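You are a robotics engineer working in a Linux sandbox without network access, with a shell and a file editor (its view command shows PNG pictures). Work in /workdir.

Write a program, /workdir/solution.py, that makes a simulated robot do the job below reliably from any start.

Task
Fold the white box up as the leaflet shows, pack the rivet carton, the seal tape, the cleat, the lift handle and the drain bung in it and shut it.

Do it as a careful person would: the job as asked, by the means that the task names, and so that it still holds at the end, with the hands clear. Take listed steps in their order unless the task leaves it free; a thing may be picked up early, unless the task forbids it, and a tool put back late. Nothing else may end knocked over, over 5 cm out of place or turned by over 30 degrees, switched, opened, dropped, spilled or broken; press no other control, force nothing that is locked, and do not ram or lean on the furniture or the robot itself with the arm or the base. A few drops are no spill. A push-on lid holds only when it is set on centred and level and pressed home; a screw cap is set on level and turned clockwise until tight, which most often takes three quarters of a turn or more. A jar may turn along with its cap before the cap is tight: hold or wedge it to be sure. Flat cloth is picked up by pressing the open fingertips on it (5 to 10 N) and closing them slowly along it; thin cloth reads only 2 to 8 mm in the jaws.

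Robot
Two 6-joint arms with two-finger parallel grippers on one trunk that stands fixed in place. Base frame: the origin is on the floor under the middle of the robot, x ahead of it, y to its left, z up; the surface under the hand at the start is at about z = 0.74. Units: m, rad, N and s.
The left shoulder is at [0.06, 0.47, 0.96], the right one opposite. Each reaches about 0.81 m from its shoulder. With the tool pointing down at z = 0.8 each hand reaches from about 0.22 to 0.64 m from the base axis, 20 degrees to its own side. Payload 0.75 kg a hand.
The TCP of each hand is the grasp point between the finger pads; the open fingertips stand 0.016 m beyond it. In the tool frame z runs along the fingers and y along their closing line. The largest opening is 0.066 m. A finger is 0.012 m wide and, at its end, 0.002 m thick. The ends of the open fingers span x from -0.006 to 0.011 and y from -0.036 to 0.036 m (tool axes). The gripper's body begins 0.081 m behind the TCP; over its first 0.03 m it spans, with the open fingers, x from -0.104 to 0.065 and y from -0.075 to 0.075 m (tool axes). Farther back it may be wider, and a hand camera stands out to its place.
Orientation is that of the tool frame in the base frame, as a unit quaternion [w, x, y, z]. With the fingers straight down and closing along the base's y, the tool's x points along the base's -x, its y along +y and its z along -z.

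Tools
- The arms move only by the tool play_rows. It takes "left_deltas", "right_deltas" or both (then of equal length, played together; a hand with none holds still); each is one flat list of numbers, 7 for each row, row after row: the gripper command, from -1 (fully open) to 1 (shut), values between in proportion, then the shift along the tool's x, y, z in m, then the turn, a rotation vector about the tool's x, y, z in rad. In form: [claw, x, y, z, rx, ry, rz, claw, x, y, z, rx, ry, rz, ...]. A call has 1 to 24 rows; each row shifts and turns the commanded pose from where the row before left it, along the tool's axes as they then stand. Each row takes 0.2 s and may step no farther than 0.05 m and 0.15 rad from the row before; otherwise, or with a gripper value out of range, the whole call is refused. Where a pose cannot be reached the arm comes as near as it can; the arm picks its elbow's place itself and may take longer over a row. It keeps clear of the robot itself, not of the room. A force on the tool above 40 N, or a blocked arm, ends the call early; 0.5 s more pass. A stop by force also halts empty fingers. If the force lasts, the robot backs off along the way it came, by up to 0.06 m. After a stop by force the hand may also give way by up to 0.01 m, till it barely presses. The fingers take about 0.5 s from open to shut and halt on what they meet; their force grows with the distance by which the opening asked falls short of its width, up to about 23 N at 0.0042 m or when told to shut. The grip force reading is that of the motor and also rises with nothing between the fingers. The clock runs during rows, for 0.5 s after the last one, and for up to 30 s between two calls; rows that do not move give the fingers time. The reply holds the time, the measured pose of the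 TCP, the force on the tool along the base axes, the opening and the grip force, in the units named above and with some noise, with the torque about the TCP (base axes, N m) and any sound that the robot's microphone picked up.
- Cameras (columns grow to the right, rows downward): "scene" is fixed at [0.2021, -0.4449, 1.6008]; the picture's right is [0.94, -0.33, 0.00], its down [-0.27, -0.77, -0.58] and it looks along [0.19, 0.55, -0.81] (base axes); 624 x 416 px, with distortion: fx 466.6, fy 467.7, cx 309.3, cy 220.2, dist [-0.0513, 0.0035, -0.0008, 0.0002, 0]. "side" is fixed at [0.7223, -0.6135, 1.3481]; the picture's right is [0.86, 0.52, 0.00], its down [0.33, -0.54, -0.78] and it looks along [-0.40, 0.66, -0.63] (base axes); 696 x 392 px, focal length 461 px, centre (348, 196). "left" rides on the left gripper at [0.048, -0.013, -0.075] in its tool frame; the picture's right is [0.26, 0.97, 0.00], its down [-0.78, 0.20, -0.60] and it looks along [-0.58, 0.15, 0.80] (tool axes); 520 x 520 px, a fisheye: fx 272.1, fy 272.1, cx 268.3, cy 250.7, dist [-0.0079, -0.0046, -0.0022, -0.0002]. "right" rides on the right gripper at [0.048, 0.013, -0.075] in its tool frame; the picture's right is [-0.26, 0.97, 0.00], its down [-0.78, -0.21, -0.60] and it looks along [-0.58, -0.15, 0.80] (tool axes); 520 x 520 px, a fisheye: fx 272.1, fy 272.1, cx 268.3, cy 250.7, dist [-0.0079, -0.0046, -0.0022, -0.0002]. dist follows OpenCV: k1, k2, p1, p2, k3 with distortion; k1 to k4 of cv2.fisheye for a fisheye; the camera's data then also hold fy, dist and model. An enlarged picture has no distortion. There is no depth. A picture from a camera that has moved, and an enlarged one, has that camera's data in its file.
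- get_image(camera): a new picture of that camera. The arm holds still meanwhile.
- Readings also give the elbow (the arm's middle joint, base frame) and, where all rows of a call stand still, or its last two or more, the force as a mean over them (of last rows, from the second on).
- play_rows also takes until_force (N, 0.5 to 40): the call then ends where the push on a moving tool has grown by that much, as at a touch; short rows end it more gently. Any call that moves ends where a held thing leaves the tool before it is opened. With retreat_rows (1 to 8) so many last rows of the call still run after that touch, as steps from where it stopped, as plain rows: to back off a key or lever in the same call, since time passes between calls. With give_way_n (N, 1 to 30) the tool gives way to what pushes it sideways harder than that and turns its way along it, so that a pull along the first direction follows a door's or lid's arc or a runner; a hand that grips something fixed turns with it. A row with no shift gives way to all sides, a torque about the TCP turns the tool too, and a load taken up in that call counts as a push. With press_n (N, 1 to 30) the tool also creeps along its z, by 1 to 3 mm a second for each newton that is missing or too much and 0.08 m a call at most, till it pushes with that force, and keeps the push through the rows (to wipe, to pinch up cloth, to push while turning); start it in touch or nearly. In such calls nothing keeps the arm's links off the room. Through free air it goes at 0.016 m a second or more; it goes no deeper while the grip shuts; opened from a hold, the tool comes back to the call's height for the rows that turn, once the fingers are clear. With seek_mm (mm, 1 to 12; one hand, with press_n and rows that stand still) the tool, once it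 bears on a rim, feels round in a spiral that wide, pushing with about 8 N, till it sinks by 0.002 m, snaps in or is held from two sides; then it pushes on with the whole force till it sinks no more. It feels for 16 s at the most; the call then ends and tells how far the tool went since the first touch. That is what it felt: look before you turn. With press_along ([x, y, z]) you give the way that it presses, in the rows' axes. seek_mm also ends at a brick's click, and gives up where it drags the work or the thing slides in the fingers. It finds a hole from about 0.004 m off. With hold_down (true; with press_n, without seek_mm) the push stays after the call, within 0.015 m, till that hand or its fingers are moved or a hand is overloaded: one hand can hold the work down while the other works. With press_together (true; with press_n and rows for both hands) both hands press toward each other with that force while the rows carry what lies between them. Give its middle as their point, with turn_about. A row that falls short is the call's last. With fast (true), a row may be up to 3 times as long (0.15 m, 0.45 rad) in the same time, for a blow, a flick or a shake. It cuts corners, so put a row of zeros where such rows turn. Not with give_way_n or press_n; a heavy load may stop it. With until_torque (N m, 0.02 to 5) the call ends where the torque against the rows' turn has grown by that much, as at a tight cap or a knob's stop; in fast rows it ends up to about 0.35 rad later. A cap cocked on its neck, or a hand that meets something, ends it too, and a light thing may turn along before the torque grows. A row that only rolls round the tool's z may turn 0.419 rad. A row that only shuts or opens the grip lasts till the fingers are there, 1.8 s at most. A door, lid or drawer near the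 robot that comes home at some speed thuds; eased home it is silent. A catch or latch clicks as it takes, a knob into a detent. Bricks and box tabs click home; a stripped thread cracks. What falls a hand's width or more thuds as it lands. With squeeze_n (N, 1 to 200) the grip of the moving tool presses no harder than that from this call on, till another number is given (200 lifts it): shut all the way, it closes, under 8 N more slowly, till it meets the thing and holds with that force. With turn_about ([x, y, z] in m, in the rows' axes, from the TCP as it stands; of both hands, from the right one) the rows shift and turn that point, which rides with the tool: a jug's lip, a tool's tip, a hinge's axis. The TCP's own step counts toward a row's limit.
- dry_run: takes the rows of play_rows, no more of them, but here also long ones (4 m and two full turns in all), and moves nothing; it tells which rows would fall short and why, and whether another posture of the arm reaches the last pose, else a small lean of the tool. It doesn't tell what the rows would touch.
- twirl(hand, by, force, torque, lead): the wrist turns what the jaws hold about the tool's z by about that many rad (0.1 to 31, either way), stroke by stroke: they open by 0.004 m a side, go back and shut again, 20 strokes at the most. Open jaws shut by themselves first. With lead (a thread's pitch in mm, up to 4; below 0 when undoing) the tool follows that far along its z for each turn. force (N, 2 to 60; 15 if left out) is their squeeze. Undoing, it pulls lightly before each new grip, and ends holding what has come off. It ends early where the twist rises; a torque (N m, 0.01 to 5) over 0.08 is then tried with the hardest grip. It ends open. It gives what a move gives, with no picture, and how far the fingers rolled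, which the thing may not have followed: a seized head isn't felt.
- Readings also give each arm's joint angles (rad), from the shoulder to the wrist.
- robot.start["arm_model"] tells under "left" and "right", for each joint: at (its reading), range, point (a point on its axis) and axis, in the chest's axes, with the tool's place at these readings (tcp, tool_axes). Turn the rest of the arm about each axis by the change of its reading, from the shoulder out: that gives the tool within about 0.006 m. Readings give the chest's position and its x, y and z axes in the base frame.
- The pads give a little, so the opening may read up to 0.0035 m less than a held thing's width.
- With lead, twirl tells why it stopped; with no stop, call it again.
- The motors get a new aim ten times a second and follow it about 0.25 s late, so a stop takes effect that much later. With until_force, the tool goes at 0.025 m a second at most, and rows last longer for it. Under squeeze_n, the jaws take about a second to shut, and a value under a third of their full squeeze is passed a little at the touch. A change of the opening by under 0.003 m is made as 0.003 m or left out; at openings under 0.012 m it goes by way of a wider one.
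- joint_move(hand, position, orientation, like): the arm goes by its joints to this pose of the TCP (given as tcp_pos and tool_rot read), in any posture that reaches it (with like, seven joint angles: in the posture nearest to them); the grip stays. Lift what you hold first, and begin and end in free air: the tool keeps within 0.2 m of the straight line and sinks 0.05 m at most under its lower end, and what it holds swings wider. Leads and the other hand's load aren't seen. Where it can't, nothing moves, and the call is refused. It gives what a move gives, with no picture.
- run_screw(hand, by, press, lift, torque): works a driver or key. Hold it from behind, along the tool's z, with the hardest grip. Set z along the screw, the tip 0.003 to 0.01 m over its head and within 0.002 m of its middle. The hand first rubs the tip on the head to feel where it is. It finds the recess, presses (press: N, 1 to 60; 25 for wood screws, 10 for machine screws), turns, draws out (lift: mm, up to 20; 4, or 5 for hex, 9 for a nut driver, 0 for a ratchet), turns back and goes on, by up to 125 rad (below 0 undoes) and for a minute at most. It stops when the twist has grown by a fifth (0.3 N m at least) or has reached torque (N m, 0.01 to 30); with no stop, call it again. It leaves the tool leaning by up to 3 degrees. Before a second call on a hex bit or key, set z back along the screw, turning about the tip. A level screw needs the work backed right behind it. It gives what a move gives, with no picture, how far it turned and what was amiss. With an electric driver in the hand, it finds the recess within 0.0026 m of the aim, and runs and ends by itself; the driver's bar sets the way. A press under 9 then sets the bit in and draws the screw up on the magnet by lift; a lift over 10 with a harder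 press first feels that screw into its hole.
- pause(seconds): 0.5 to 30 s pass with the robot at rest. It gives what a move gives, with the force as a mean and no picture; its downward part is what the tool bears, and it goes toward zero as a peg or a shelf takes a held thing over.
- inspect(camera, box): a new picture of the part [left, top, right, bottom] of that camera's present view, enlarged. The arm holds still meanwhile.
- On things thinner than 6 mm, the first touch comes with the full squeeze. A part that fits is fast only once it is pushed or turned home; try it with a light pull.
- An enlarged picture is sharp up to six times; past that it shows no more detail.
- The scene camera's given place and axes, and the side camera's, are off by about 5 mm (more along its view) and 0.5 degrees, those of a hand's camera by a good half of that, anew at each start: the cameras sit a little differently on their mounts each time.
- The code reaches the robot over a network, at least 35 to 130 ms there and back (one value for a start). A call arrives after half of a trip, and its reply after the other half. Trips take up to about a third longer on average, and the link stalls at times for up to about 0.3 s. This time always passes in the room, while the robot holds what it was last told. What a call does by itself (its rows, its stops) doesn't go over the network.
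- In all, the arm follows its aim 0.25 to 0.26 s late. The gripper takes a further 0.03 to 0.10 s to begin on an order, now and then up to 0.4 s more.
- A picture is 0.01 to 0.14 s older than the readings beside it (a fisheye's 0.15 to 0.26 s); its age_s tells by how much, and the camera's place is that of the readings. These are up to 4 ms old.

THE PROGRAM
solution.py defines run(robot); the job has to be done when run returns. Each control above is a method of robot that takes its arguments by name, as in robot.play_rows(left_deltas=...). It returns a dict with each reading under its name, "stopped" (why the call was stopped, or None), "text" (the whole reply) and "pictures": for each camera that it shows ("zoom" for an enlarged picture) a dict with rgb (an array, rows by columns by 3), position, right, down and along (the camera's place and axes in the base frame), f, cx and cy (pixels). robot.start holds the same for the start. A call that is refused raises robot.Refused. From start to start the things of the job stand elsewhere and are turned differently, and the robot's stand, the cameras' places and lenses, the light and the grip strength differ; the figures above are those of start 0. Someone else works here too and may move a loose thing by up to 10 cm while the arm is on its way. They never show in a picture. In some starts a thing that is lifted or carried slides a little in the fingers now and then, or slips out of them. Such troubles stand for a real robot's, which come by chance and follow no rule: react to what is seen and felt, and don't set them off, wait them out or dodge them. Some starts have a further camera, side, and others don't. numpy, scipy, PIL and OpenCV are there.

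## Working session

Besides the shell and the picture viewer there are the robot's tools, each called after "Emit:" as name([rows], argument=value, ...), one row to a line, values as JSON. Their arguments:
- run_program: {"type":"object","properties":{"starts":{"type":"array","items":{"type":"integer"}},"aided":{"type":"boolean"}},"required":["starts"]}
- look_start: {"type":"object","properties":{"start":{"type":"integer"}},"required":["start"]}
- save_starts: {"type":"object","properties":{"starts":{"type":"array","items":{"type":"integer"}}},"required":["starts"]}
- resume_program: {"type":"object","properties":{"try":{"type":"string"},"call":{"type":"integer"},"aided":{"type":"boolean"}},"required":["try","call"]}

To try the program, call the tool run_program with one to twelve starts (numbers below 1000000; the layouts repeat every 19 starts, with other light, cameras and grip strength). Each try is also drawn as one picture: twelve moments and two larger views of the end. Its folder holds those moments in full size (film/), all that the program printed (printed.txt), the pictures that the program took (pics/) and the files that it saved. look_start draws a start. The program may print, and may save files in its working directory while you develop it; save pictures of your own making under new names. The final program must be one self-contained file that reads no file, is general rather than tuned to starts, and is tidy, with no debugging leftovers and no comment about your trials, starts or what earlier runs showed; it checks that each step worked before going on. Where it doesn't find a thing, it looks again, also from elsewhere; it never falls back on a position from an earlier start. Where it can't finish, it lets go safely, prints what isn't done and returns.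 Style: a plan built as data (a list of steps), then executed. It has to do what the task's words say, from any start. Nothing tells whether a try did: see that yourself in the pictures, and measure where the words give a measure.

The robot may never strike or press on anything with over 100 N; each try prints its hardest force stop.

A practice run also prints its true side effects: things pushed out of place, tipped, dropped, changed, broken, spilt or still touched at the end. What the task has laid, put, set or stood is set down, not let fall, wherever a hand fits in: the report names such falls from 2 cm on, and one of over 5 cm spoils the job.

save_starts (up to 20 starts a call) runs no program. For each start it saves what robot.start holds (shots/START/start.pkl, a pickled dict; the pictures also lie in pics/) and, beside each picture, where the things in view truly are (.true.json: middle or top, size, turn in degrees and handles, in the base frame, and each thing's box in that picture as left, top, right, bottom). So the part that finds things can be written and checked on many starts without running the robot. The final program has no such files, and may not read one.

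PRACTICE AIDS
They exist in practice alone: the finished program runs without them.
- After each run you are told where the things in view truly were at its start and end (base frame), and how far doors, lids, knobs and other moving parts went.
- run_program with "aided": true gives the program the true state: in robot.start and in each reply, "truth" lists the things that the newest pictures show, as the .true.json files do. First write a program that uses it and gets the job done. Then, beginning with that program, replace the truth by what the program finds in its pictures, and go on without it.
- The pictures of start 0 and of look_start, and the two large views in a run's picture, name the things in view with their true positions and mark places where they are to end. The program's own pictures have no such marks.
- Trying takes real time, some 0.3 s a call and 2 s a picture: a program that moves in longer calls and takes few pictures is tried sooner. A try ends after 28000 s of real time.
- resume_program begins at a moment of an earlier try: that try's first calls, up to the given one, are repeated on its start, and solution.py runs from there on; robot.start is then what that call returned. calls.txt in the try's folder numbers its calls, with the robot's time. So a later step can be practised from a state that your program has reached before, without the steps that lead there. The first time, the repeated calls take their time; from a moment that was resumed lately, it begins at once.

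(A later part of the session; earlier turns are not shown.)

```bash
cd /workdir; cat dev/vision.py; cat dev/dry.py dev/mk.py dev/ed.py dev/off.py dev/tscan.py dev/load.py dev/vt.py dev/o.sh
```

```text
# ---------------------------------------------------------------- the box and how it is seen
TABLE, BOARD = 0.74, 0.003
UP = np.array([0.0, 0.0, 1.0])


def box_panels():
    """Each panel: parent, a point of its crease, the way out from it, outline (mm), cut edges."""
    def both(half):
        return half + [(-u, v) for u, v in half[::-1]]

    tabs = [(99.2, -132.5), (95.8, -179.7), (73.5, -179.7), (71.5, -182.7), (40.5, -182.7), (38.5, -179.7)]
    out = {
        "base": (None, (0, 0), (1, 0), both([(101.5, -76.5), (101.5, 76.5)]), []),
        "front": ("base", (0, -76.5), (0, -1), both([(103, -76.5), (103, -125.6)]), [0, 2]),
        "top": ("front", (0, -125.6), (0, -1), both([(99.2, -125.6), (99.2, -132.5)]), [0, 2]),
        "inner": ("top", (0, -132.5), (0, -1), both(tabs), range(11)),
        "back": ("base", (0, 76.5), (0, 1), both([(101.8, 76.5), (101.8, 125.6)]), [0, 2]),
        "lid": ("back", (0, 125.6), (0, 1), both([(96.5, 125.6), (96.5, 268.5)]), []),
        "flap": ("lid", (0, 268.5), (0, 1), both([(92.7, 268.5), (81, 310)]), [0, 1, 2]),
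    }
    for s, name in ((-1, "near"), (1, "far")):
        def at(points):
            return [(s * u, v) for u, v in points]
        out[name] = ("base", (s * 101.5, 0), (s, 0), at([(101.5, -74), (151, -74), (151, 74), (101.5, 74)]), [1])
        out[name + " front ear"] = (name, (s * 127, -73), (0, -1), at(
            [(105.2, -73), (105.2, -133.5), (139, -133.5), (149.2, -113.5), (149.2, -73)]), range(4))
        out[name + " back ear"] = (name, (s * 127, 73), (0, 1), at(
            [(105, 73), (105, 129.6), (139, 129.6), (149.2, 109.6), (149.2, 73)]), range(4))
        out[name + " wing"] = ("lid", (s * 96.5, 197), (s, 0), at(
            [(96.5, 132), (104.5, 133.5), (113.5, 138.5), (122, 148.5), (130, 160), (138.5, 177), (138.5, 246.5),
             (96.5, 263)]), range(7))
    return out


PANELS = box_panels()
NAMES = list(PANELS)
INDEX = {name: k for k, name in enumerate(NAMES)}
OUTLINES = [np.array(PANELS[name][3], float) / 1000 for name in NAMES]


def cut_edges(step=0.004):
    """Points along the cut edges of the flat blank: panel, place, outward normal."""
    rows = []
    slots = [np.array([(37.7, -72.7), (37.7, -68), (74.5, -68), (74.5, -72.7)]) * [s, 1] / 1000 for s in (-1, 1)]
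    shapes = [(k, OUTLINES[k], PANELS[name][4], 1) for k, name in enumerate(NAMES)]
    for k, poly, cuts, out in shapes + [(0, slot, [1, 3], -1) for slot in slots]:
        nxt = np.roll(poly, -1, 0)
        turn = out * np.sign(np.sum(poly[:, 0] * nxt[:, 1] - poly[:, 1] * nxt[:, 0]))
        for e in cuts:
            d = nxt[e] - poly[e]
            count = int(np.linalg.norm(d) / step)
            rows += [[k, *(poly[e] + d * (j + 0.5) / count), 0, *(turn * unit([d[1], -d[0]])), 0] for j in range(count)]
    rows = np.array(rows)
    return rows[:, 0].astype(int), rows[:, 1:4], rows[:, 4:7]


def carried_by():
    """[i, k] tells whether the crease of panel k moves panel i."""
    m = np.eye(len(NAMES), dtype=bool)
    for k, name in enumerate(NAMES[1:], 1):
        m[k] |= m[INDEX[PANELS[name][0]]]
    return m


EDGE_PANEL, EDGE_AT, EDGE_OUT = cut_edges()
CARRIED = carried_by()


def in_polygon(p, poly):
    a, b = poly[None], np.roll(poly, -1, 0)[None]
    x, y = p[:, :1], p[:, 1:2]
    span = b[..., 1] - a[..., 1]
    cross = a[..., 0] + (y - a[..., 1]) * (b[..., 0] - a[..., 0]) / np.where(span == 0, 1e-12, span)
    return (((a[..., 1] > y) != (b[..., 1] > y)) & (x < cross)).sum(1) % 2 == 1


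class Box:
    """The place of the box's floor (under its middle) and the angle of every crease."""

    def __init__(self, x, y, yaw):
        self.t = pose([x, y, TABLE], rz(yaw))
        self.angles = np.zeros(len(NAMES))

    def copy(self, angles=()):
        other = Box(0, 0, 0)
        other.t, other.angles = self.t.copy(), self.angles.copy()
        for name in angles:
            other[name] = angles[name]
        return other

    @property
    def yaw(self):
        return np.arctan2(self.t[1, 0], self.t[0, 0])

    def __getitem__(self, name):
        return np.degrees(self.angles[INDEX[name]])

    def __setitem__(self, name, degrees):
        self.angles[INDEX[name]] = np.radians(degrees)

    def frames(self):
        """For each panel: its transform from the flat blank, a point of its crease, the crease's axis."""
        ts, points, axes = [self.t @ pose(UP * BOARD / 2, np.eye(3))], [self.t[:3, 3]], [UP]
        for k, name in enumerate(NAMES[1:], 1):
            parent, at, out = PANELS[name][:3]
            p, a, t = np.array([*at, 0]) / 1000, np.array([out[1], -out[0], 0.0]), ts[INDEX[parent]]
            r = rotm(a * self.angles[k])
            ts.append(t @ pose(p - r @ p, r))
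            points.append(t[:3, :3] @ p + t[:3, 3])
            axes.append(t[:3, :3] @ a)
        return np.array(ts), np.array(points), np.array(axes)

    def seen_edges(self, eye, pick=slice(None)):
        """The rims of the faces turned to the eye: points, outward normals, tangents, whether in sight."""
        ts = self.frames()[0]
        panel = EDGE_PANEL[pick]
        r, o = ts[panel, :3, :3], ts[panel, :3, 3]
        p = np.einsum("nij,nj->ni", r, EDGE_AT[pick]) + o
        out, face = np.einsum("nij,nj->ni", r, EDGE_OUT[pick]), r[:, :, 2]
        slant = ((eye - p) * face).sum(1) / np.linalg.norm(eye - p, axis=1)
        p = p + face * (np.sign(slant) * BOARD / 2)[:, None]
        free = np.abs(slant) > 0.1
        for k, t in enumerate(ts):
            a, e = (p - t[:3, 3]) @ t[:3, :3], (eye - t[:3, 3]) @ t[:3, :3]
            i = np.flatnonzero((a[:, 2] * e[2] < 0) & (panel != k) & free)
            if len(i):
                hit = a[i] + (e - a[i]) * (a[i, 2] / (a[i, 2] - e[2]))[:, None]
                free[i[in_polygon(hit, OUTLINES[k])]] = False
        return p, out, np.cross(face, out), free


class View(Camera):
    """A picture made ready for finding the rims of white board."""

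    def __init__(self, pic, name, q=None):
        super().__init__(pic)
        self.name, self.q, self.given = name, q, self.t.copy()
        rgb = cv2.GaussianBlur(self.rgb.astype(np.float32), (0, 0), 0.8)
        self.white = np.percentile(rgb[..., 0], 95)
        self.blue = rgb[..., 2] / self.white
        smooth = cv2.GaussianBlur(rgb, (0, 0), 1.2)
        self.pale = (smooth[..., 2] + 1) / (smooth[..., 0] + 1)
        self.dark = smooth[..., 0] < 0.45 * self.white
        bulk = cv2.morphologyEx((self.dark & (self.pale > 0.7)).astype(np.uint8), cv2.MORPH_OPEN, np.ones((7, 7)))
        self.hidden = cv2.dilate(bulk, np.ones((9, 9))).astype(np.float32)

    def to_rim(self):
        """For each of twelve directions: how far each pixel is from a step that way from white to brown."""
        gx, gy = (cv2.Sobel(-self.pale, cv2.CV_32F, k, 1 - k) for k in (1, 0))
        steps = (cv2.Canny(np.int16(gx * 1000), np.int16(gy * 1000), 110, 220, L2gradient=True) > 0) & (self.hidden == 0)
        way = np.arctan2(gy, gx)
        return np.array([cv2.distanceTransform(np.uint8(~(steps & (np.cos(way - k * np.pi / 6) > 0.9))), cv2.DIST_L2, 3)
                         for k in range(12)])

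    def support(self, p, n, slack):
        """How well (0 to 1) rim points with pixel normals n lie on such steps, when they may be off by slack (m)."""
        u = np.round(self.project(p)).astype(int)
        inside = np.clip(u, 0, np.array(self.pale.shape[::-1]) - 1)
        way = np.round(np.arctan2(n[:, 1], n[:, 0]) * 6 / np.pi).astype(int) % 12
        reach = 1.5 + slack * self.f[0] / np.linalg.norm(p - self.t[:3, 3], axis=-1)
        return np.maximum(1 - self.to_rim[way, inside[..., 1], inside[..., 0]] / reach, 0) * (u == inside).all(-1)

    def rims(self, box, pick=slice(None)):
        """The box's rims in the picture: points, pixels, outward pixel normals, whether in sight."""
        p, out, along, free = box.seen_edges(self.t[:3, 3], pick)
        u = self.project(p)
        t = self.project(p + 1e-4 * along) - u
        n = np.column_stack([t[:, 1], -t[:, 0]]) / np.maximum(np.linalg.norm(t, axis=1), 1e-9)[:, None]
        n *= np.sign(((self.project(p + 1e-4 * out) - u) * n).sum(1))[:, None]
        free &= ((p - self.t[:3, 3]) @ self.t[:3, 2] > 0.02) & (sample(self.hidden, u, 1.0) < 0.01)
        return p, u, n, free


def nudged(t, x):
    return pose(t[:3, 3] + x[:3], rotm(x[3:]) @ t[:3, :3])


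def difference(a, b):
    return np.r_[a[:3, 3] - b[:3, 3], rotv(a[:3, :3] @ b[:3, :3].T)]


def refine(box, views, reaches, place, creases, slack):
    """Fit the box's place, its creases and the cameras to the rims seen; the last three are how far each may be off."""
    n = 6 + len(NAMES)
    sigma = np.maximum(np.r_[place, creases, np.tile(slack, len(views))], 1e-7)
    x, first, cams = np.zeros(len(sigma)), box.copy(), [v.t.copy() for v in views]
    for reach in reaches:
        _, points, axes = box.frames()
        found = []
        for j, v in enumerate(views):
            p, u, nrm, free = v.rims(box)
            v.sought, v.matched = free, np.zeros(len(p), bool)
            if not free.any():
                continue
            i = np.flatnonzero(free)
            off, depth = find_steps(v.blue, u[i], nrm[i], reach, v.hidden)
            i, off = i[depth > 0.06], off[depth > 0.06]
            v.matched[i] = np.abs(off) < 1.3
            p, u, nrm = p[i], u[i], nrm[i]
            g = np.column_stack([((v.project(p + 1e-5 * e) - u) * nrm).sum(1) / 1e-5 for e in np.eye(3)])
            jac = np.zeros((len(i), len(x)))
            jac[:, :3], jac[:, 3:6] = g, np.cross(p - box.t[:3, 3], g)
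            jac[:, 6:n] = (np.cross(axes[None], p[:, None] - points[None]) * g[:, None]).sum(2) * CARRIED[EDGE_PANEL[i]]
            jac[:, n + 6 * j:n + 6 * j + 6] = -np.hstack([g, np.cross(p - v.t[:3, 3], g)])
            found.append((jac * sigma, off, np.hypot(0.7, 0.0007 * np.linalg.norm(g, axis=1))))
        if not found:
            return np.zeros((len(x), len(x)))
        jac, off, noise = (np.concatenate(a) for a in zip(*found))
        dx = np.zeros(len(x))
        for scale in (0.7, 0.4, 0.25, 0.25):
            w = noise ** -2.0 / (1 + ((off - jac @ dx) / (scale * reach + 0.3)) ** 2) ** 2
            info = jac.T * w @ jac
            dx = np.linalg.solve(info + np.eye(len(x)), jac.T * w @ off - x / sigma)
        x += dx * sigma
        box.t, box.angles = nudged(first.t, x[:6]), first.angles + x[6:n]
        for j, v in enumerate(views):
            v.t = nudged(cams[j], x[n + 6 * j:n + 6 * j + 6])
    return info / np.outer(sigma, sigma)


def seek_place(box, views, shift, turn, pick=slice(None)):
    """Move the box on the table, by up to shift and turn, to where its rims are best seen."""
    cell = max(shift / 14, 0.003)
    offsets = table_grid((0, 0), round(shift / cell) * cell, cell, 0).reshape(-1, 1, 3)
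    rims, centre, best = [v.rims(box, pick) for v in views], box.t[:3, 3], (-1, None)
    for a in np.linspace(-turn, turn, 1 + 2 * int(turn * 0.15 / cell + 0.5)):
        score = sum(v.support((p[free][::2] - centre) @ rz(a).T + centre + offsets, n[free][::2], 1.5 * cell).sum(1)
                    for v, (p, _, n, free) in zip(views, rims))
        score = (score + 1) * (1 - 0.1 * (offsets[:, 0] ** 2).sum(1) / shift ** 2 - 0.1 * (a / turn) ** 2)
        best = max(best, (score.max(), np.r_[offsets[score.argmax(), 0], 0, 0, a]), key=lambda pair: pair[0])
    box.t = nudged(box.t, best[1])


def seek_crease(box, views, name, low, high):
    """Set a crease to the angle at which the rims that it carries are best seen."""
    pick, prior = np.flatnonzero(CARRIED[EDGE_PANEL, INDEX[name]]), box[name]

    def score(angle):
        rims = [v.rims(box.copy({name: angle}), pick) for v in views]
        seen = sum(v.support(p[free], n[free], 0.003).sum() for v, (p, _, n, free) in zip(views, rims))
        return seen - 2 * abs(angle - prior) / (high - low)

    box[name] = max(np.arange(low, high + 1, 2.0), key=score)


def table_grid(centre, half, cell, z):
    s = np.arange(-half, half + cell / 2, cell)
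    x, y = np.meshgrid(centre[0] + s, centre[1] + s)
    return np.stack([x, y, np.full_like(x, z)], -1)


def find_blank(views, centre, half, yaws, cell=0.005):
    """The place at which the flat blank best explains the pale patch on the table, and how well."""
    grid = table_grid(centre, half + 0.35, cell, TABLE + BOARD)
    votes = 0
    for v in views:
        px = v.project(grid)
        ahead = (grid - v.t[:3, 3]) @ v.t[:3, 2] > 0.03
        lit = (sample((~v.dark).astype(np.float32), px) > 0.99) & ahead
        if lit.sum() > 200:
            pale = sample(v.pale, px)
            wood, board = np.percentile(pale[lit], [8, 92])
            votes = votes + lit * np.clip((pale - (wood + board) / 2) / 0.06, -1, 1)
    votes = np.clip(votes + np.zeros(grid.shape[:2]), -1, 1).astype(np.float32)
    k, best = int(round(0.35 / cell)), (-1, None)
    for yaw in yaws:
        mask = np.zeros((2 * k + 1, 2 * k + 1), np.uint8)
        for poly in OUTLINES:
            cv2.fillPoly(mask, [np.round((poly @ rz(yaw)[:2, :2].T / cell + k) * 16).astype(np.int32)], 1, shift=4)
        disc = cv2.getStructuringElement(cv2.MORPH_ELLIPSE, (9, 9))
        wide, core = cv2.dilate(mask, disc).astype(np.float32), cv2.erode(mask, disc).astype(np.float32)
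        shape = 2 * mask - wide - 0.8 * core
        _, score, _, (i, j) = cv2.minMaxLoc(cv2.matchTemplate(votes, shape / np.abs(shape).sum(), cv2.TM_CCORR))
        if score > best[0]:
            best = score, Box(*grid[j + k, i + k, :2], yaw)
    return best


def sight_blank(view, box):
    """Where a camera stands relative to the flat blank, and how sharply that is known; None if it is not seen well."""
    _, rough = find_blank([view], box.t[:2, 3], 0.05, box.yaw + np.radians(np.arange(-8, 9, 2)))
    still = np.zeros(len(NAMES))
    info = refine(rough, [view], (14, 10, 8, 6, 4, 3, 2, 2), np.zeros(6), still, [0.02] * 3 + [0.06] * 3)[-6:, -6:]
    if view.matched.sum() < 130 or view.matched.sum() < 0.6 * view.sought.sum():
        return None
    cov = np.linalg.inv(info + np.eye(6)) + np.diag([0.0003] * 3 + [0.0012] * 3) ** 2
    return inv(rough.t) @ view.t, np.linalg.cholesky(np.linalg.inv(cov)).T


def finger_outline():
    """Points and tangents along the outline of the open fingers as the hand's camera sees them (tool frame)."""
    a, da = np.array([7.67, 36.0, 15.46]), np.array([0.213, 0.402, -1])
    b, db = np.array([-1.75, 33.0, 15.56]), np.array([-0.351, 0.095, -1])
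    end = np.array([9.42, 0, -0.1])
    rows = [(a + t * da, da) for t in range(2, 30, 2)] + [(b + t * db, -db) for t in range(2, 60, 3)]
    rows = np.array(rows + [(b + t * end, unit(end)) for t in np.linspace(0.2, 0.8, 6)])
    return np.vstack([rows[:, 0], rows[:, 0] * [1, -1, 1]]) / 1000, np.vstack([rows[:, 1], rows[:, 1] * [-1, 1, -1]])


def find_mount(views, nominal):
    """The camera's place on the hand, from the outline of the open fingers in its pictures."""
    cam, (p, along) = views[0], finger_outline()
    img = cv2.GaussianBlur(np.log(np.mean([v.rgb.mean(2) for v in views], 0).astype(np.float32) + 20), (0, 0), 0.8)

    def pixels(x, points):
        t = nudged(nominal, x)
        return cam.lens((points - t[:3, 3]) @ t[:3, :3])

    def outline(x):
        u = pixels(x, p)
        t = pixels(x, p + 1e-4 * along) - u
        return u, np.column_stack([-t[:, 1], t[:, 0]]) / np.linalg.norm(t, axis=1)[:, None]

    def contrast(x):
        u, n = outline(x)
        return (sample(img, u - 3 * n) - sample(img, u + 3 * n)).sum()

    steps = np.arange(-0.009, 0.0091, 0.001)
    x = max((np.r_[nominal[:3, :3] @ [a, b, c], 0, 0, 0] for a in steps for b in steps for c in (-0.003, 0, 0.003)),
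            key=contrast)
    sigma = np.array([0.0025] * 3 + [0.0045] * 3)
    for reach in (6, 4, 3, 2, 2):
        u, n = outline(x)
        off, depth = find_steps(img, u, n, reach)
        w = (depth > 0.1) / (1 + (4 * off / reach) ** 2) / 0.3 ** 2
        jac = np.column_stack([((pixels(x + 1e-5 * e, p) - u) * n).sum(1) / 1e-5 for e in np.eye(6)])
        x = x + np.linalg.solve(jac.T * w @ jac + np.diag(sigma ** -2), jac.T * w @ off - x / sigma ** 2)
    return nudged(nominal, x)


class Calibration:
    """How the arms and the cameras truly stand, from sightings of the flat blank."""
    ARM = np.array([0.006] * 3 + [0.04] * 3 + [0.005] * 3 + [0.006] * 3 + [0.0004] * 3 + [0.003] * 3)
    FIXED = np.array([0.006] * 3 + [0.008] * 3)

    def __init__(self, start):
        self.mount = {h: inv(read_pose(start, h)) @ Camera(start["pictures"][h]).t for h in HANDS}
        self.x = {name: np.zeros(18 if name in HANDS else 6) for name in start["pictures"]}
        self.sightings, self.places = [], []

    def footing(self, hand):
        x, pivot = self.x[hand], np.array([0.3, 0.15 * SIDE[hand], 0.85])
        r = rotm(x[9:12])
        return pose(x[6:9] + pivot - r @ pivot, r)

    def tool(self, hand, q):
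        return self.footing(hand) @ fk(hand, q + self.x[hand][:6])

    def joints(self, hand, tool):
        return ik(hand, inv(self.footing(hand)) @ tool) - self.x[hand][:6]

    def camera(self, name, q, given):
        if name in HANDS:
            return self.tool(name, q) @ pose(self.x[name][12:15], rotm(self.x[name][15:])) @ self.mount[name]
        return nudged(given, self.x[name])

    def add(self, views, box):
        """Take in pictures of the flat blank lying near box; returns its place and the cameras that saw it."""
        used = []
        for v in views:
            v.t = self.camera(v.name, v.q, v.given)
            seen = sight_blank(v, box)
            if seen:
                self.sightings.append((v.name, v.q, v.given, len(self.places), *seen))
                used.append(v.name)
        if not used:
            return box, used
        self.places.append([*box.t[:2, 3], box.yaw])
        sigma = np.concatenate([self.ARM if name in HANDS else self.FIXED for name in self.x])
        cuts = np.cumsum([len(x) for x in self.x.values()])

        def misfit(y):
            *parts, places = np.split(y, cuts)
            self.x, self.places = dict(zip(self.x, parts)), places.reshape(-1, 3).tolist()
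            boxes = [Box(*p).t for p in self.places]
            return np.concatenate([root @ difference(boxes[k] @ rel, self.camera(name, q, given))
                                   for name, q, given, k, rel, root in self.sightings] + [y[:len(sigma)] / sigma])

        y = np.concatenate(list(self.x.values()) + self.places)
        misfit(least_squares(misfit, y, loss="soft_l1", f_scale=2, x_scale=0.01, max_nfev=25, ftol=1e-4).x)
        return Box(*self.places[-1]), used


def locate(box, views, shift, loose):
    """Fit the box to pictures; it may be off by shift (m), and the creases in loose anywhere in their ranges."""
    firm = np.flatnonzero(~CARRIED[EDGE_PANEL][:, [INDEX[name] for name in loose]].any(1))
    seek_place(box, views, shift, min(7 * shift, 0.6), firm)
    if shift > 0.04:
        seek_place(box, views, 0.02, 0.14, firm)
    for name, (low, high) in loose.items():
        seek_crease(box, views, name, low, high)
    creases = np.radians([0] + [5 if name in loose else 2.5 for name in NAMES[1:]])
    refine(box, views, (7, 5, 4, 3, 2, 2), [0.004, 0.004, 0, 0, 0, 0.025], creases, [0.0005] * 3 + [0.002] * 3)
    return sum(v.matched.astype(int) for v in views), sum(v.sought.astype(int) for v in views)
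# python3 dev/dry.py : runs solution.py's experiment with a perfect fake robot; prints clearance warnings
import sys,types,os
os.makedirs('/tmp/dry',exist_ok=True); src=open('/workdir/solution.py').read(); os.chdir('/tmp/dry')
exec(compile(src,'/workdir/solution.py','exec'))
def print(*a,**k): builtins.print(*a,**k)
def _move(self,speed,rest,trims,squeeze,**paths):
    self.reply=dict(self.reply); self.robot.n+=1
    for h,p in paths.items():
        for g in p if isinstance(p,list) else [p]:
            if np.abs(self.joints_for(h,g)-self.joints_for(h,self.goal[h])).max()>2.2: print('  ?? jump',h,where())
            self.goal[h]=g.but(gap=self.goal[h].gap if g.gap is None else g.gap)
        t=fk(h,self.joints_for(h,self.goal[h])); x,y,z,w=Rot.from_matrix(t[:3,:3]).as_quat()
        self.reply.update({h+'_tcp_pos':t[:3,3],h+'_tool_rot':[w,x,y,z],h+'_grip_width':.035 if self.goal[h].gap==.03 else self.goal[h].gap})
def nothing(*a,**k): return []
def true_angle(n): return 0
Job.watch=show=peek=compare=Rig.wait=Rig.look=nothing
def snap(tag): print('==',tag)
t0=time.time(); run(types.SimpleNamespace(start=None,Refused=Exception)); print('cpu',round(time.time()-t0))
import sys,base64,glob
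exp=sys.argv[1]; st=''
if len(sys.argv)>2: st=base64.b64encode(open(glob.glob(f'runs/{sys.argv[2]}*/snap_{sys.argv[3]}.pkl')[0],'rb').read()).decode()
parts=open('dev/parts.txt').read().split()
src=''.join(open(f'dev/{n}.py').read() for n in parts+['devtools',exp])+f'\nSTATE = "{st}"\n'
compile(src,'s','exec'); open('solution.py','w').write(src)
def ed(name,*pairs):
    p=f'/workdir/dev/{name}.py'; s=open(p).read()
    for a,b in zip(pairs[::2],pairs[1::2]):
        if a not in s: print('MISSING in',name,':',a[:70])
        s=s.replace(a,b)
    open(p,'w').write(s)
def put(name,text):
    """replace (or append) the functions / methods given in text, by name"""
    import re
    p=f'/workdir/dev/{name}.py'; s=open(p).read()
    text=text.strip('\n'); ind=re.match(r' *',text).group()
    for blk in re.split(rf'\n+(?={ind}(?:def|class) )',text):
        head=re.match(rf'{ind}(def|class) \w+',blk).group()
        m=re.search(rf'^{head}\b.*?(?=\n+ {{0,{len(ind)}}}[^ \n]|\n*\Z)',s,re.S|re.M)
        if m: s=s[:m.start()]+blk+s[m.end():]
        else: s=s.rstrip('\n')+('\n\n' if ind else '\n\n\n')+blk+'\n'
    open(p,'w').write(s)
def cut(name,*fns):
    import re
    p=f'/workdir/dev/{name}.py'; s=open(p).read()
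    for fn in fns:
        ind=re.search(rf'^( *)(def|class) {fn}\b',s,re.M).group(1)
        s=re.sub(rf'^{ind}(def|class) {fn}\b.*?(\n+(?= {{0,{len(ind)}}}[^ \n])|\Z)','',s,count=1,flags=re.S|re.M)
    open(p,'w').write(s)
exec(''.join(open(f'/workdir/dev/{n}.py').read() for n in open('/workdir/dev/parts.txt').read().split()))
import pickle,itertools,time,types
np.set_printoptions(precision=2,suppress=True,linewidth=200)
rig=Rig(types.SimpleNamespace(start=pickle.load(open('/workdir/shots/0/start.pkl','rb'))))
def world(foot=.50,y0=.10,items=-.02):
    x,y=rig.ground.grid[...,0],rig.ground.grid[...,1]
    rig.ground.mark(((x>foot+.06*(y-y0))&(y>y0)&(y<y0+.45)&(x<.95))|((y<items)&(x>.24)&((y*200).round()%4<2)))
def why(**paths):
    paths = {h: p if isinstance(p, list) else [p] for h, p in paths.items()}; out={}
    for k in range(max(map(len, paths.values()))):
        for n,v in rig.rooms(**{h: p[min(k, len(p) - 1)] for h, p in paths.items()}).items():
            if v<out.get(n,(1,))[0]: out[n]=(v,k)
    return ', '.join(f'{n} {v*1000:.0f}@{k}' for n,(v,k) in sorted(out.items(),key=lambda a:a[1])[:3])
def box_room(b):
    B=box_balls(b); return min(rig.ground.room(B),off_deck(B))
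def scan(f,xs=(.32,.35,.38,.41),ys=(.18,.22,.26),yaws=(-15,0,15,30),top=4):
    res=[]
    for x,y,a in itertools.product(xs,ys,yaws):
        b=Box(x,y,np.radians(a)); P=f(b); res.append((min(rig.room(**P),box_room(b)),x,y,a,P,b))
    for r,x,y,a,P,b in sorted(res,key=lambda r:-r[0])[:top]: print(f'  {r*1000:.0f}',round(x,3),round(y,3),a,f'box {box_room(b)*1000:.0f};',why(**P))
world()
exec(open('/workdir/dev/off.py').read())
tray={n:90 for n in NAMES if n in('front','top','inner','near','far') or n.endswith(' ear')}
def scan(f,xs=(.30,.33,.36,.39),ys=(.08,.13,.18),yaws=(-15,0,12,25),st=tray):
    res=[]
    for x,y,a in itertools.product(xs,ys,yaws):
        b=Box(x,y,np.radians(a)).copy(st); P=f(b); res.append((min(rig.room(**P),box_room(b)),x,y,a,P,b))
    for yy in ys:
      for r,x,y,a,P,b in sorted([r for r in res if r[2]==yy],key=lambda r:-r[0])[:1]: print(f'  {r*1000:.0f}',round(x,3),round(y,3),a,f'box {box_room(b)*1000:.0f};',why(**P),'#',sum(r[0]>0.003 for r in res if r[2]==yy))
exec(open('/workdir/dev/off.py').read())
import zlib,glob
def unplain(o):
    if isinstance(o, dict):
        d = {k: unplain(v) for k, v in o.items()}
        if '__cls' in d:
            x = object.__new__(globals()[d.pop('__cls')]); x.__dict__.update(d); return x
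        return d
    if isinstance(o, (list, tuple)): return type(o)(unplain(v) for v in o)
    return o
def load(run,n=None):
    d=glob.glob(f'/workdir/runs/{run}*')[0]
    n=n or max(int(f.split('_')[-1][:-4]) for f in glob.glob(d+'/snap_*'))
    return unplain(pickle.loads(zlib.decompress(open(f'{d}/snap_{n}.pkl','rb').read()))[1]),{e['n']:e for e in pickle.load(open(d+'/log.pkl','rb'))}
exec(open('/workdir/dev/load.py').read())
TRUE_NAME = {'front wall': 'front', 'wall top': 'top', 'inner wall': 'inner', 'back wall': 'back', 'lid': 'lid', 'lid flap': 'flap'}
for a_, b_ in (('left', 'near'), ('right', 'far')):
    TRUE_NAME.update({a_ + ' side': b_, a_ + ' front ear': b_ + ' front ear', a_ + ' back ear': b_ + ' back ear', a_ + ' lid wing': b_ + ' wing'})
def short(n): return ''.join(w[0] for w in n.split()) if ' ' in n else n
def view_of(run,e):
    d=glob.glob(f'/workdir/runs/{run}*')[0]; t=e['t']
    v=View(dict(rgb=cv2.imread(glob.glob(f"{d}/p{e['n']:03d}_*")[0])[:,:,::-1].copy(),f=e['f'][0],fy=e['f'][1],cx=e['c'][0],cy=e['c'][1],model=e['model'],dist=e['dist'],right=t[:3,0],down=t[:3,1],along=t[:3,2],position=t[:3,3]),e['name'],e['q'])
    return v
def true_box(es,box):
    b=box.copy(); seen=set()
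    for e in es:
        for t in e.get('truth') or []:
            if t['name']=='white box': b.t=Box(*t['centre'][:2],np.radians(t['yaw'])).t
            elif 'now' in t and t['name'][10:] in TRUE_NAME: b[TRUE_NAME[t['name'][10:]]]=t['now']; seen.add(TRUE_NAME[t['name'][10:]])
    return b,seen
def draw(v,box):
    im=v.rgb[:,:,::-1].copy(); p,u,n,free=v.rims(box)
    for q in u[free]: cv2.circle(im,tuple(np.round(q).astype(int)),1,(0,0,255),-1)
    return im
def sheet(ims,h=420,cols=4,f='/workdir/pics/a.png'):
    ims=[cv2.resize(i,(int(i.shape[1]*h/i.shape[0]),h),interpolation=cv2.INTER_AREA) for i in ims]
    rows=[np.hstack(ims[k:k+cols]) for k in range(0,len(ims),cols)]; W=max(r.shape[1] for r in rows)
    cv2.imwrite(f,np.vstack([np.pad(r,((0,0),(0,W-r.shape[1]),(0,0))) for r in rows]))
#!/bin/bash
# o.sh [cols h] [pic numbers...] : print the last run's output and make a montage
d=${D:-$(ls -d runs/* | tail -1)}; echo $d; [ -z "$Q" ] && cut -c1-${W:-190} $d/out.txt | sed -E 's/ [a-z ]+=-?0\b//g'
if [ $# -ge 2 ]; then c=$1; h=$2; shift 2; if [ $# -gt 0 ]; then f=$(for n in "$@"; do ls $d/p$(printf %03d $n)_*; done); else f=$(ls $d/p[0-9]*.jpg); fi; python3 dev/mont.py $c $h $f; fi
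```

View /workdir/pics/a.png

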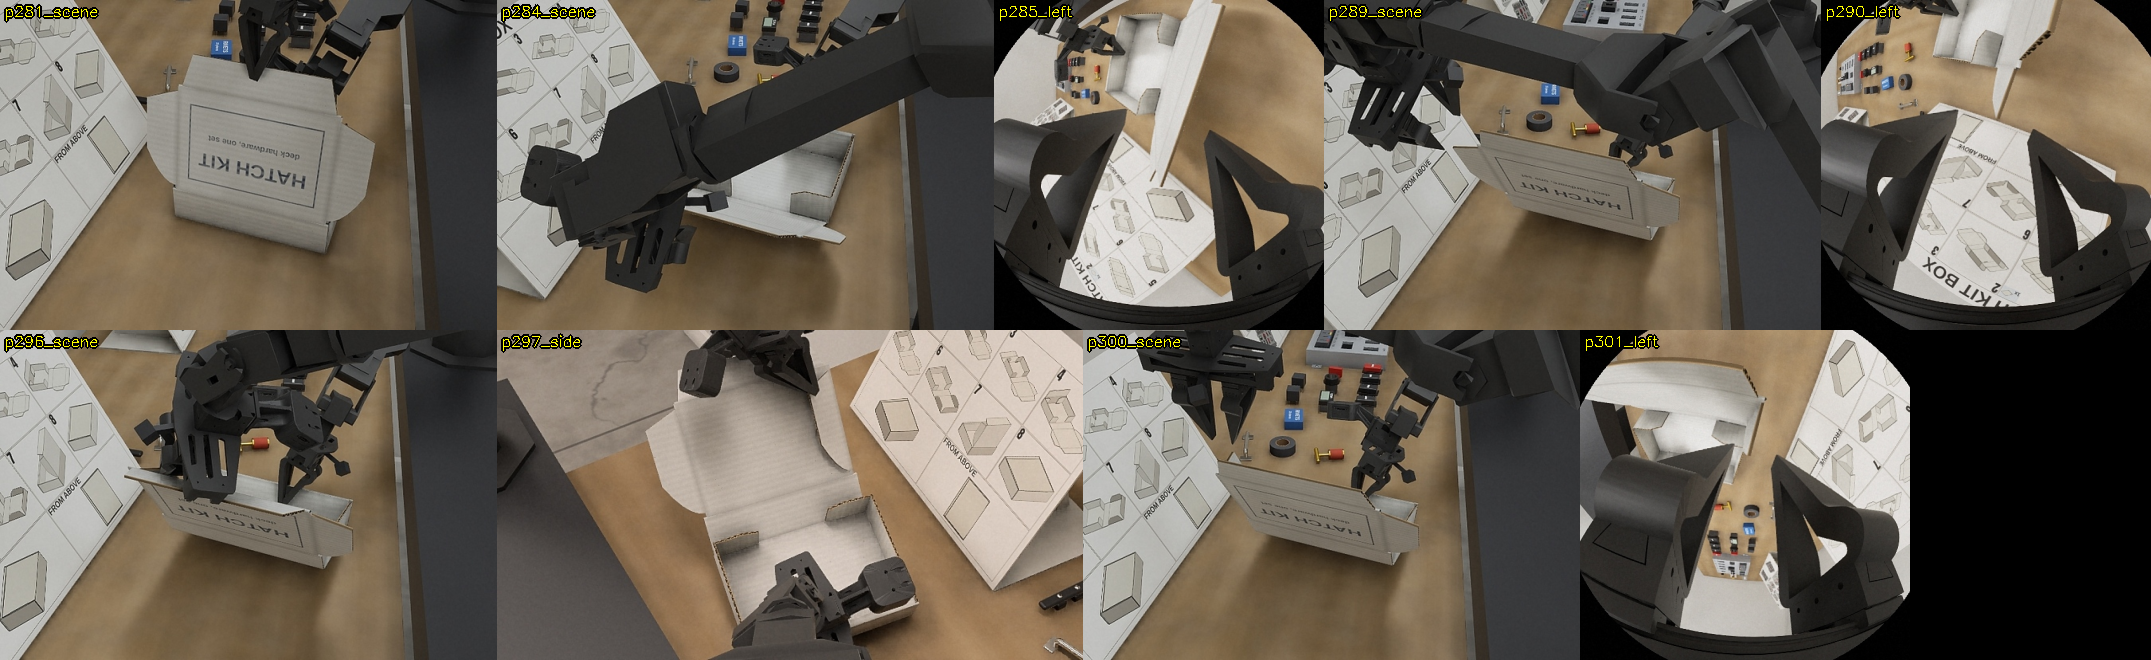

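```bash
cd /workdir; cat > /tmp/t.py <<'E'
exec(open('/workdir/dev/load.py').read())
j,log=load('042'); rig=j.rig
b=j.box; print(b.t[:3,3],np.degrees(b.yaw),b['back'])
for p in (22,26,30,34,38,44):
    bb=pitched(b,p)
    for s in (-1,1):
        P={'left':wing_turn(bb,s,np.linspace(0,158,10)),'right':wall_grip(bb,20)}
        q=np.array([rig.joints_for('left',g) for g in P['left']])
        print(p,s,why(**P),q[[0,-1]][:,3:].ravel())
E
python3 /tmp/t.py
```

```text
[0.37 0.06 0.77] -10.741799177662399 35.64001882944767
22 -1 left joints -15@0, right joints 10@0, right things 46@0 [ 0.6   0.86  3.22  0.38  1.65 -0.16]
22 1 right joints 10@0, left joints 17@9, right things 46@0 [ 0.51  1.46  0.16  0.04  0.49 -2.17]
26 -1 right joints 4@0, left joints 6@0, right things 41@0 [ 0.46  0.89 -2.86  0.35  1.7  -0.05]
26 1 right joints 4@0, left joints 12@3, right things 41@0 [ 0.44  1.52  0.26 -0.13  0.59 -2.  ]
30 -1 right joints -1@0, left joints 18@0, right things 36@0 [ 0.33  0.94 -2.68  0.32  1.77  0.05]
30 1 right joints -1@0, left joints -1@3, right things 36@0 [ 0.37  1.6   0.36 -0.25  0.7  -1.89]
34 -1 right joints -4@0, left joints 16@8, right things 29@0 [ 0.22  1.   -2.52  0.29  1.84  0.15]
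34 1 left joints -19@3, right joints -4@0, right things 29@0 [ 0.31  1.72  0.45 -0.34  0.81 -1.82]
38 -1 right joints -3@0, left joints 10@8, right things 22@0 [ 0.12  1.08 -2.39  0.27  1.93  0.25]
38 1 left joints -19@0, right joints -3@0, right things 22@0 [ 0.25  1.9   0.56 -0.41  0.93 -1.78]
44 -1 left joints -1@8, right joints 5@0, right things 13@0 [ 0.01  1.22 -2.23  0.24  2.09  0.39]
44 1 left joints -19@0, right joints 5@0, right things 13@0 [ 0.15  1.95  0.61 -0.49  1.12 -1.75]
```

```bash
cd /workdir; cat > dev/e14.py <<'E'
def experiment(j):
    j.lift('left',by=0.03); j.pitch(30)
    j.fold_wing(-1); snap('wing'); j.lift('left',by=0.05)
    j.pitch(0); j.fold_flap()
E
python3 dev/mk.py e14 042 301; python3 dev/dry.py
```

```text
  ?? call 303 (-1, 'right joints', 3) pitch
== wing
  ?? call 311 (-1, 'right joints', 0) pitch
== end
cpu 0
```

Emit:
resume_program(try="042_start8", call=301, aided=true)

```text
start 8: the program ran to its end; ended at 576 s after 36 calls; force stops 0; side effects: kit box front is still touched; kit box inner is still touched; picture: runs/043_start8/film.png
truly, at the start (base frame, m): white box middle [0.414, 0.066, 0.741], turned -7.0 degrees; rivet carton middle [0.511, -0.313, 0.75], turned 100.0 degrees; white box inside top [0.415, 0.068, 0.743], turned -7.0 degrees; seal tape middle [0.511, -0.202, 0.749], turned 89.0 degrees; cleat middle [0.635, -0.118, 0.749], turned 175.0 degrees; lift handle middle [0.582, -0.198, 0.75], turned 102.0 degrees; drain bung middle [0.419, -0.19, 0.75], turned 17.0 degrees; lamp rocker middle [0.37, -0.38, 0.759], turned -87.0 degrees; voltmeter middle [0.455, -0.395, 0.754], turned -86.0 degrees; lamp rocker middle [0.37, -0.436, 0.759], turned -94.0 degrees; cube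 relay middle [0.53, -0.405, 0.758], turned -85.0 degrees; power outlet barrel middle [0.455, -0.47, 0.76], turned -90.0 degrees; lamp rocker middle [0.37, -0.492, 0.759], turned -88.0 degrees; white box left side middle [0.289, 0.081, 0.741], turned to 0.0 degrees (shut 90.0, open 0.0); cube relay middle [0.53, -0.471, 0.758], turned -93.0 degrees; white box left front ear middle [0.277, -0.021, 0.741], turned to -0.0 degrees (shut 90.0, open 0.0)
truly, at the end (base frame, m): white box middle [0.367, 0.067, 0.741], turned -10.0 degrees; rivet carton middle [0.511, -0.313, 0.75], turned 100.0 degrees; white box inside top [0.367, 0.069, 0.743], turned -10.0 degrees; seal tape middle [0.511, -0.202, 0.749], turned 89.0 degrees; cleat middle [0.635, -0.118, 0.749], turned 175.0 degrees; lift handle middle [0.582, -0.198, 0.75], turned 102.0 degrees; drain bung middle [0.419, -0.19, 0.75], turned 17.0 degrees; white box inner wall middle [0.355, -0.002, 0.767], turned to 98.2 degrees (shut 90.0, open 0.0); white box front wall middle [0.354, -0.008, 0.766], turned to 89.6 degrees (shut 90.0, open 0.0); white box wall top middle [0.354, -0.005, 0.791], turned to 82.3 degrees (shut 90.0, open 0.0); white box lid flap middle [0.406, 0.283, 0.884], turned to 64.5 degrees (shut 90.0, open 0.0); white box right front ear middle [0.426, -0.018, 0.767], turned to 89.6 degrees (shut 90.0, open 0.0); white box left side middle [0.267, 0.085, 0.766], turned to 89.9 degrees (shut 90.0, open 0.0); white box right side middle [0.468, 0.049, 0.766], turned to 88.9 degrees (shut 90.0, open 0.0); white box lid middle [0.397, 0.234, 0.819], turned to 0.3 degrees (shut 90.0, open 0.0); white box left lid wing middle [0.298, 0.242, 0.835], turned to 83.5 degrees (shut 90.0, open 0.0)
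truly, parts that move: white box left side turns from 90 (shut) to 0 (open) degrees: 0 at the start, 0 to 90 on the way, 89.9 at the end; white box left front ear turns from 90 (shut) to 0 (open) degrees: -0 at the start, -0 to 89.6 on the way, 89.6 at the end; white box inner wall turns from 90 (shut) to 0 (open) degrees: 98.5 at the start, 98.2 to 98.5 on the way, 98.2 at the end; white box front wall turns from 90 (shut) to 0 (open) degrees: 89.6 at the start, 89.6 to 90.5 on the way, 89.6 at the end; white box wall top turns from 90 (shut) to 0 (open) degrees: 82 at the start, 82 to 82.3 on the way, 82.3 at the end; white box lid flap turns from 90 (shut) to 0 (open) degrees: 0.7 at the start, -32.3 to 115.9 on the way, 64.5 at the end; white box right side turns from 90 (shut) to 0 (open) degrees: 88.9 at the start, 88.9 to 88.9 on the way, 88.9 at the end; white box lid turns from 90 (shut) to 0 (open) degrees: -0.4 at the start, -11.5 to 13 on the way, 0.3 at the end
```

```bash
cd /workdir; bash dev/o.sh 6 300
```

```text
runs/043_start8
  ?? call 303 (-1, 'right joints', 3) pitch
    seen 306 115/290 back~31 box off [5 0 4] 2 tilt 28 far=89(86) ffe=90 front=90(92) inner=98 lid=-2(2) near=90 nfe=90 top=82(86)
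313 near wing | l [-70.8 130.2 227.5] e[-2.6  1.3  4.5] F[-5.2  3.3  4. ] g3.4 | r [  7.6 -74.9  23.8] e[ 9.2 -4.1  4. ] F[ 1.4 -2.5  5.7] g8.8
    pic 315 box off [13 -2  3] 3 tilt 27 ffe=90 flap=-27 front=90 inner=98 lid=-12 near=90 nfe=90 nw=145 top=82
    seen 319 125/325 back~35 flap~-8 nw~91 box off [ 4 -4  4] 0 tilt 29 far=89(92) ffe=90 flap=-7 front=90(92) inner=98 nbe=88 near=90(87) nfe=90 nw=84(91) top=82(86)
== snap 319 wing t=548.4
  ?? call 321 (-2, 'right joints', 0) pitch
    seen 324 288/434 back~37 box off [ 5 -2  1] 0 far=89 ffe=90 flap=-7 front=90 inner=98 nbe=88(86) near=90 nfe=90 top=82(86)
331 flap | l [  0.6 215.2 123.3] e[0.6 0.5 1.9] F[-2.3  1.5  1.1] g2.0 | r [ -8.7 -72.1  17.9] e[-1.6  0.  -2.1] F[-0.8 -3.4  3.1] g8.5
    pic 333 box off [2 1 2] 0 flap=116 front=90 fw=88 inner=98 near=90 nfe=90 nw=84 top=82
    seen 337 316/400 back~39 flap~64 box off [ 5 -2  1] 0 far=89 ffe=90 flap=64 front=90 inner=98 near=90 nfe=90 nw=84 top=82(87)
== snap 337 end t=576.3
```

View /workdir/pics/a.png

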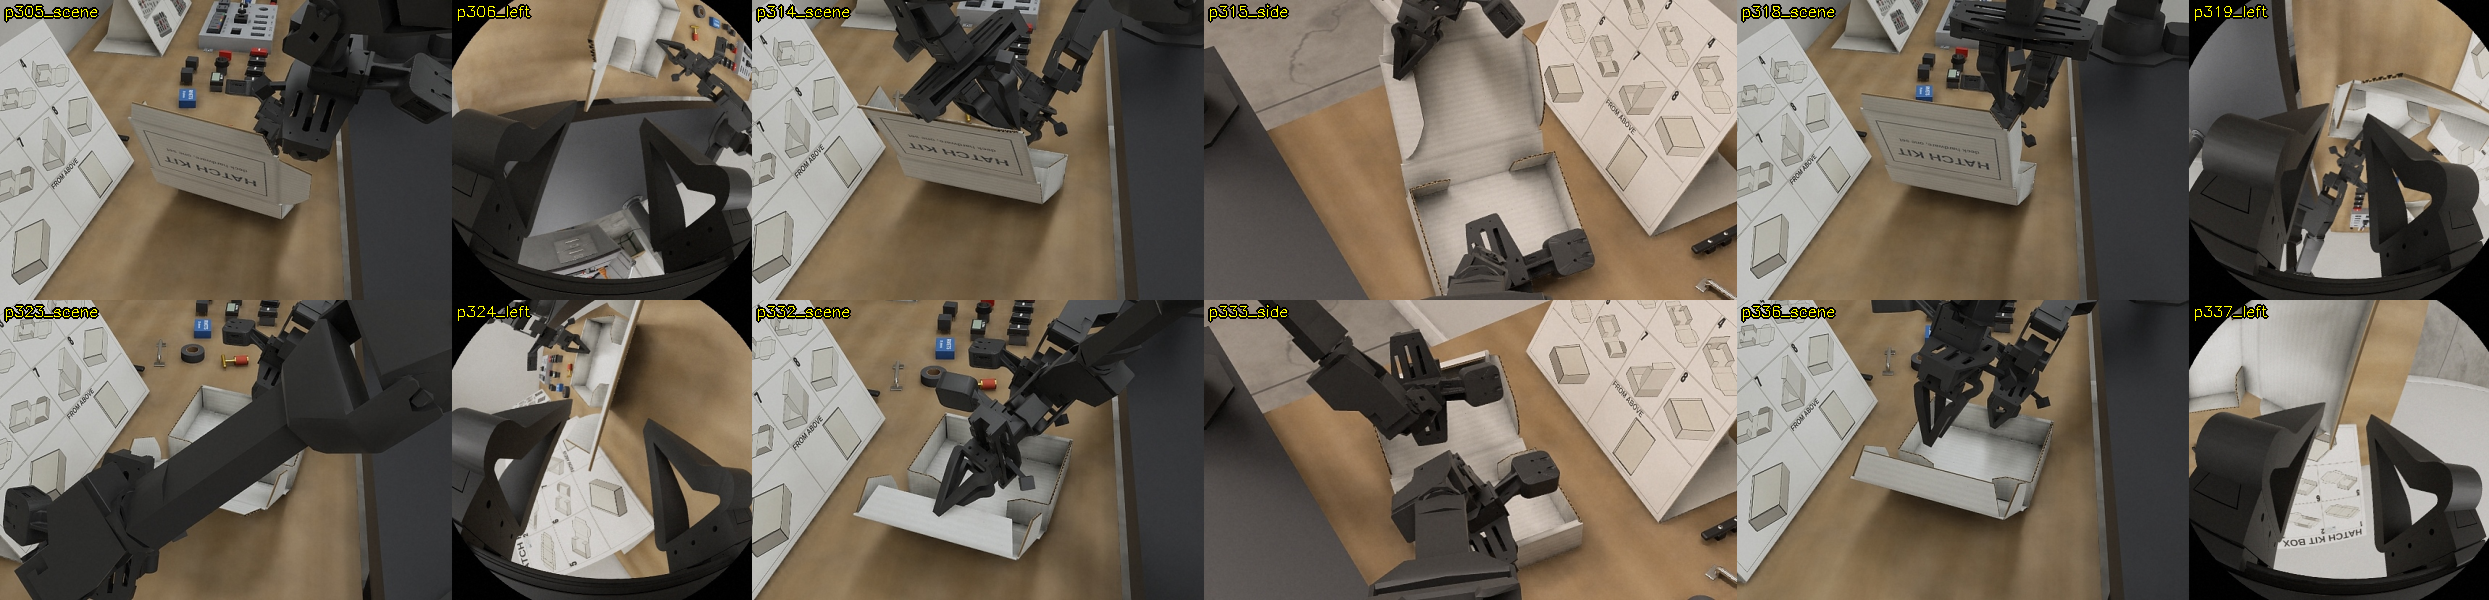

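```bash
cd /workdir
cat > /tmp/t.py <<'E'
exec(open('/workdir/dev/ed.py').read())
put('moves','''
def lid_lift(box, angle, camera, clear=0):
    """The fingers' edges behind the crease of the flap, the lid and the back wall standing at angle."""
    v, up = polar(192, angle)
    return at(box, (0, 84 + v + clear, up - 28), lean(22, -90), camera, 50)

def lid_push(box, angle, camera, force=0):
    """The fingertips on the lid, which is folded by angle; their drag first keeps the box down, then its back wall up."""
    tilt = np.interp(angle, [0, 50], [22, 30])
    corner = 1.5 + 5.5 * abs(np.cos(np.radians(angle + tilt)))
    up, v = polar(np.interp(angle, [0, 35, 75], [114, 108, 116]), -angle) + polar(corner, 90 - angle)
    return at(box, (0, 76.5 + v, 50.6 + up), lean(tilt, -90), camera, 50, -force * UP)

def flap_push(box, lid, flap, clear=0):
    """The shut fingertips on the outside of the flap."""
    up, v = polar(142.9, -lid) + polar(30, -lid - flap) + polar(3 + clear, 90 - lid - flap)
    return at(box, (0, 76.5 + v, max(50.6 + up, 59)), lean(50, 90), 180, 0)
''')
E
python3 /tmp/t.py
cat > dev/e15.py <<'E'
def experiment(j):
    rig, b = j.rig, j.box
    j.lift('left', by=0.05)
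    for cam in (-90, 90): print(cam, why(left=[lid_lift(b, a, cam) for a in (38, 60, 90)], right=wall_grip(b, 20)), why(left=[lid_push(b, a, cam) for a in (62, 70, 80)], right=[flap_push(b, 62, 64), flap_push(b, 70, 110), flap_push(b, 80, 100)]))
    cam = -90
    j.go('left', lid_lift(b, b['back'], cam, 15))
    rig.move(speed=0.08, left=[lid_lift(b, a, cam) for a in np.linspace(b['back'], 90, 6)] + [lid_push(b, a, cam) for a in (8, 16)])
    show('up'); peek(0, 0, 0.17, ['scene', 'side'], w=80)
    j.let_go('right', 0.03, 0.045)
    stop = at(b, (0, -83, 35), lean(50, 90), 180, 0)
    rig.move(right=[at(b, (0, -115, 70), lean(50, 90), 180, 0), stop.but(b.t[:3, :3] @ [0, -0.03, 0]), stop])
    show('stop'); peek(0, 0, 0.17, ['scene', 'side'], w=80)
    rig.move(speed=0.06, left=[lid_push(b, a, cam) for a in (25, 35, 45, 55, 62)])
    show('62'); peek(0, 0, 0.15, ['scene', 'side'], w=50); peek(r=0, cams=['right'])
    snap('half')
    rig.move(right=[at(b, (0, -105, 45), lean(50, 90), 180, 0), at(b, (0, -105, 115), lean(50, 90), 180, 0), flap_push(b, 62, 64, 8)])
    rig.move(speed=0.04, left=[lid_push(b, a, cam) for a in (62, 64, 66, 68)], right=[flap_push(b, a, f) for a, f in ((62, 64), (64, 80), (66, 97), (68, 114))])
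    show('tuck'); peek(0, 0, 0.15, ['scene', 'side'], w=50); peek(r=0, cams=['right'])
    rig.move(speed=0.04, left=[lid_push(b, a, cam) for a in (74, 80)], right=[flap_push(b, a, f) for a, f in ((74, 108), (80, 100))])
    show('in'); peek(0, 0, 0.15, ['scene', 'side'], w=50); peek(r=0, cams=['right'])
    snap('in')
    rig.move(right=at(b, (0, -110, 80), lean(50, 90), 180, 60))
    rig.move(speed=0.04, rest=3, left=lid_push(b, 90, cam, 12))
    show('down'); peek(0, 0, 0.15, ['scene', 'side'], w=50); peek(r=0, cams=['right'])
    j.lift('left', by=0.12); rig.wait(5)
    peek(0, 0, 0.15, ['scene', 'side'], w=50); peek(r=0, cams=['right'])
E
python3 dev/mk.py e15 043 337; python3 dev/dry.py
```

```text
-90 18 right joints@0 10 right joints@0
90 18 right joints@0 10 right joints@0
  ?? jump right 
== half
== in
== end
cpu 0
```

```bash
cd /workdir; cat > /tmp/t.py <<'E'
exec(open('/workdir/dev/load.py').read())
j,log=load('043'); rig=j.rig
b=j.box
print(rig.joints('right'))
for l in (30,40,50):
  for p in ((0,-115,70),(0,-113,35),(0,-83,35),(0,-105,115),(0,-60,65)):
    print(l,p,rig.joints_for('right',at(b,p,lean(l,90),180,0)))
E
python3 /tmp/t.py
```

```text
[ 1.16  0.84  1.26 -0.42  0.95  1.57]
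30 (0, -115, 70) [0.88 0.48 1.83 0.61 0.4  0.57]
30 (0, -113, 35) [0.89 0.56 1.83 0.73 0.34 0.44]
30 (0, -83, 35) [0.92 0.62 1.7  0.62 0.37 0.59]
30 (0, -105, 115) [0.9  0.41 1.76 0.47 0.51 0.74]
30 (0, -60, 65) [0.94 0.61 1.6  0.47 0.46 0.77]
40 (0, -115, 70) [ 0.85  0.47  1.95  1.29  0.32 -0.13]
40 (0, -113, 35) [ 0.85  0.56  1.94  1.52  0.31 -0.37]
40 (0, -83, 35) [ 0.89  0.62  1.83  1.37  0.29 -0.18]
40 (0, -105, 115) [0.86 0.38 1.9  0.97 0.37 0.22]
40 (0, -60, 65) [0.91 0.59 1.74 1.06 0.31 0.17]
50 (0, -115, 70) [ 0.81  0.49  2.05  1.92  0.44 -0.78]
50 (0, -113, 35) [ 0.81  0.6   2.03  2.06  0.47 -0.94]
50 (0, -83, 35) [ 0.85  0.64  1.92  2.01  0.42 -0.84]
50 (0, -105, 115) [ 0.82  0.39  2.01  1.65  0.4  -0.47]
50 (0, -60, 65) [ 0.88  0.6   1.84  1.81  0.37 -0.6 ]
```

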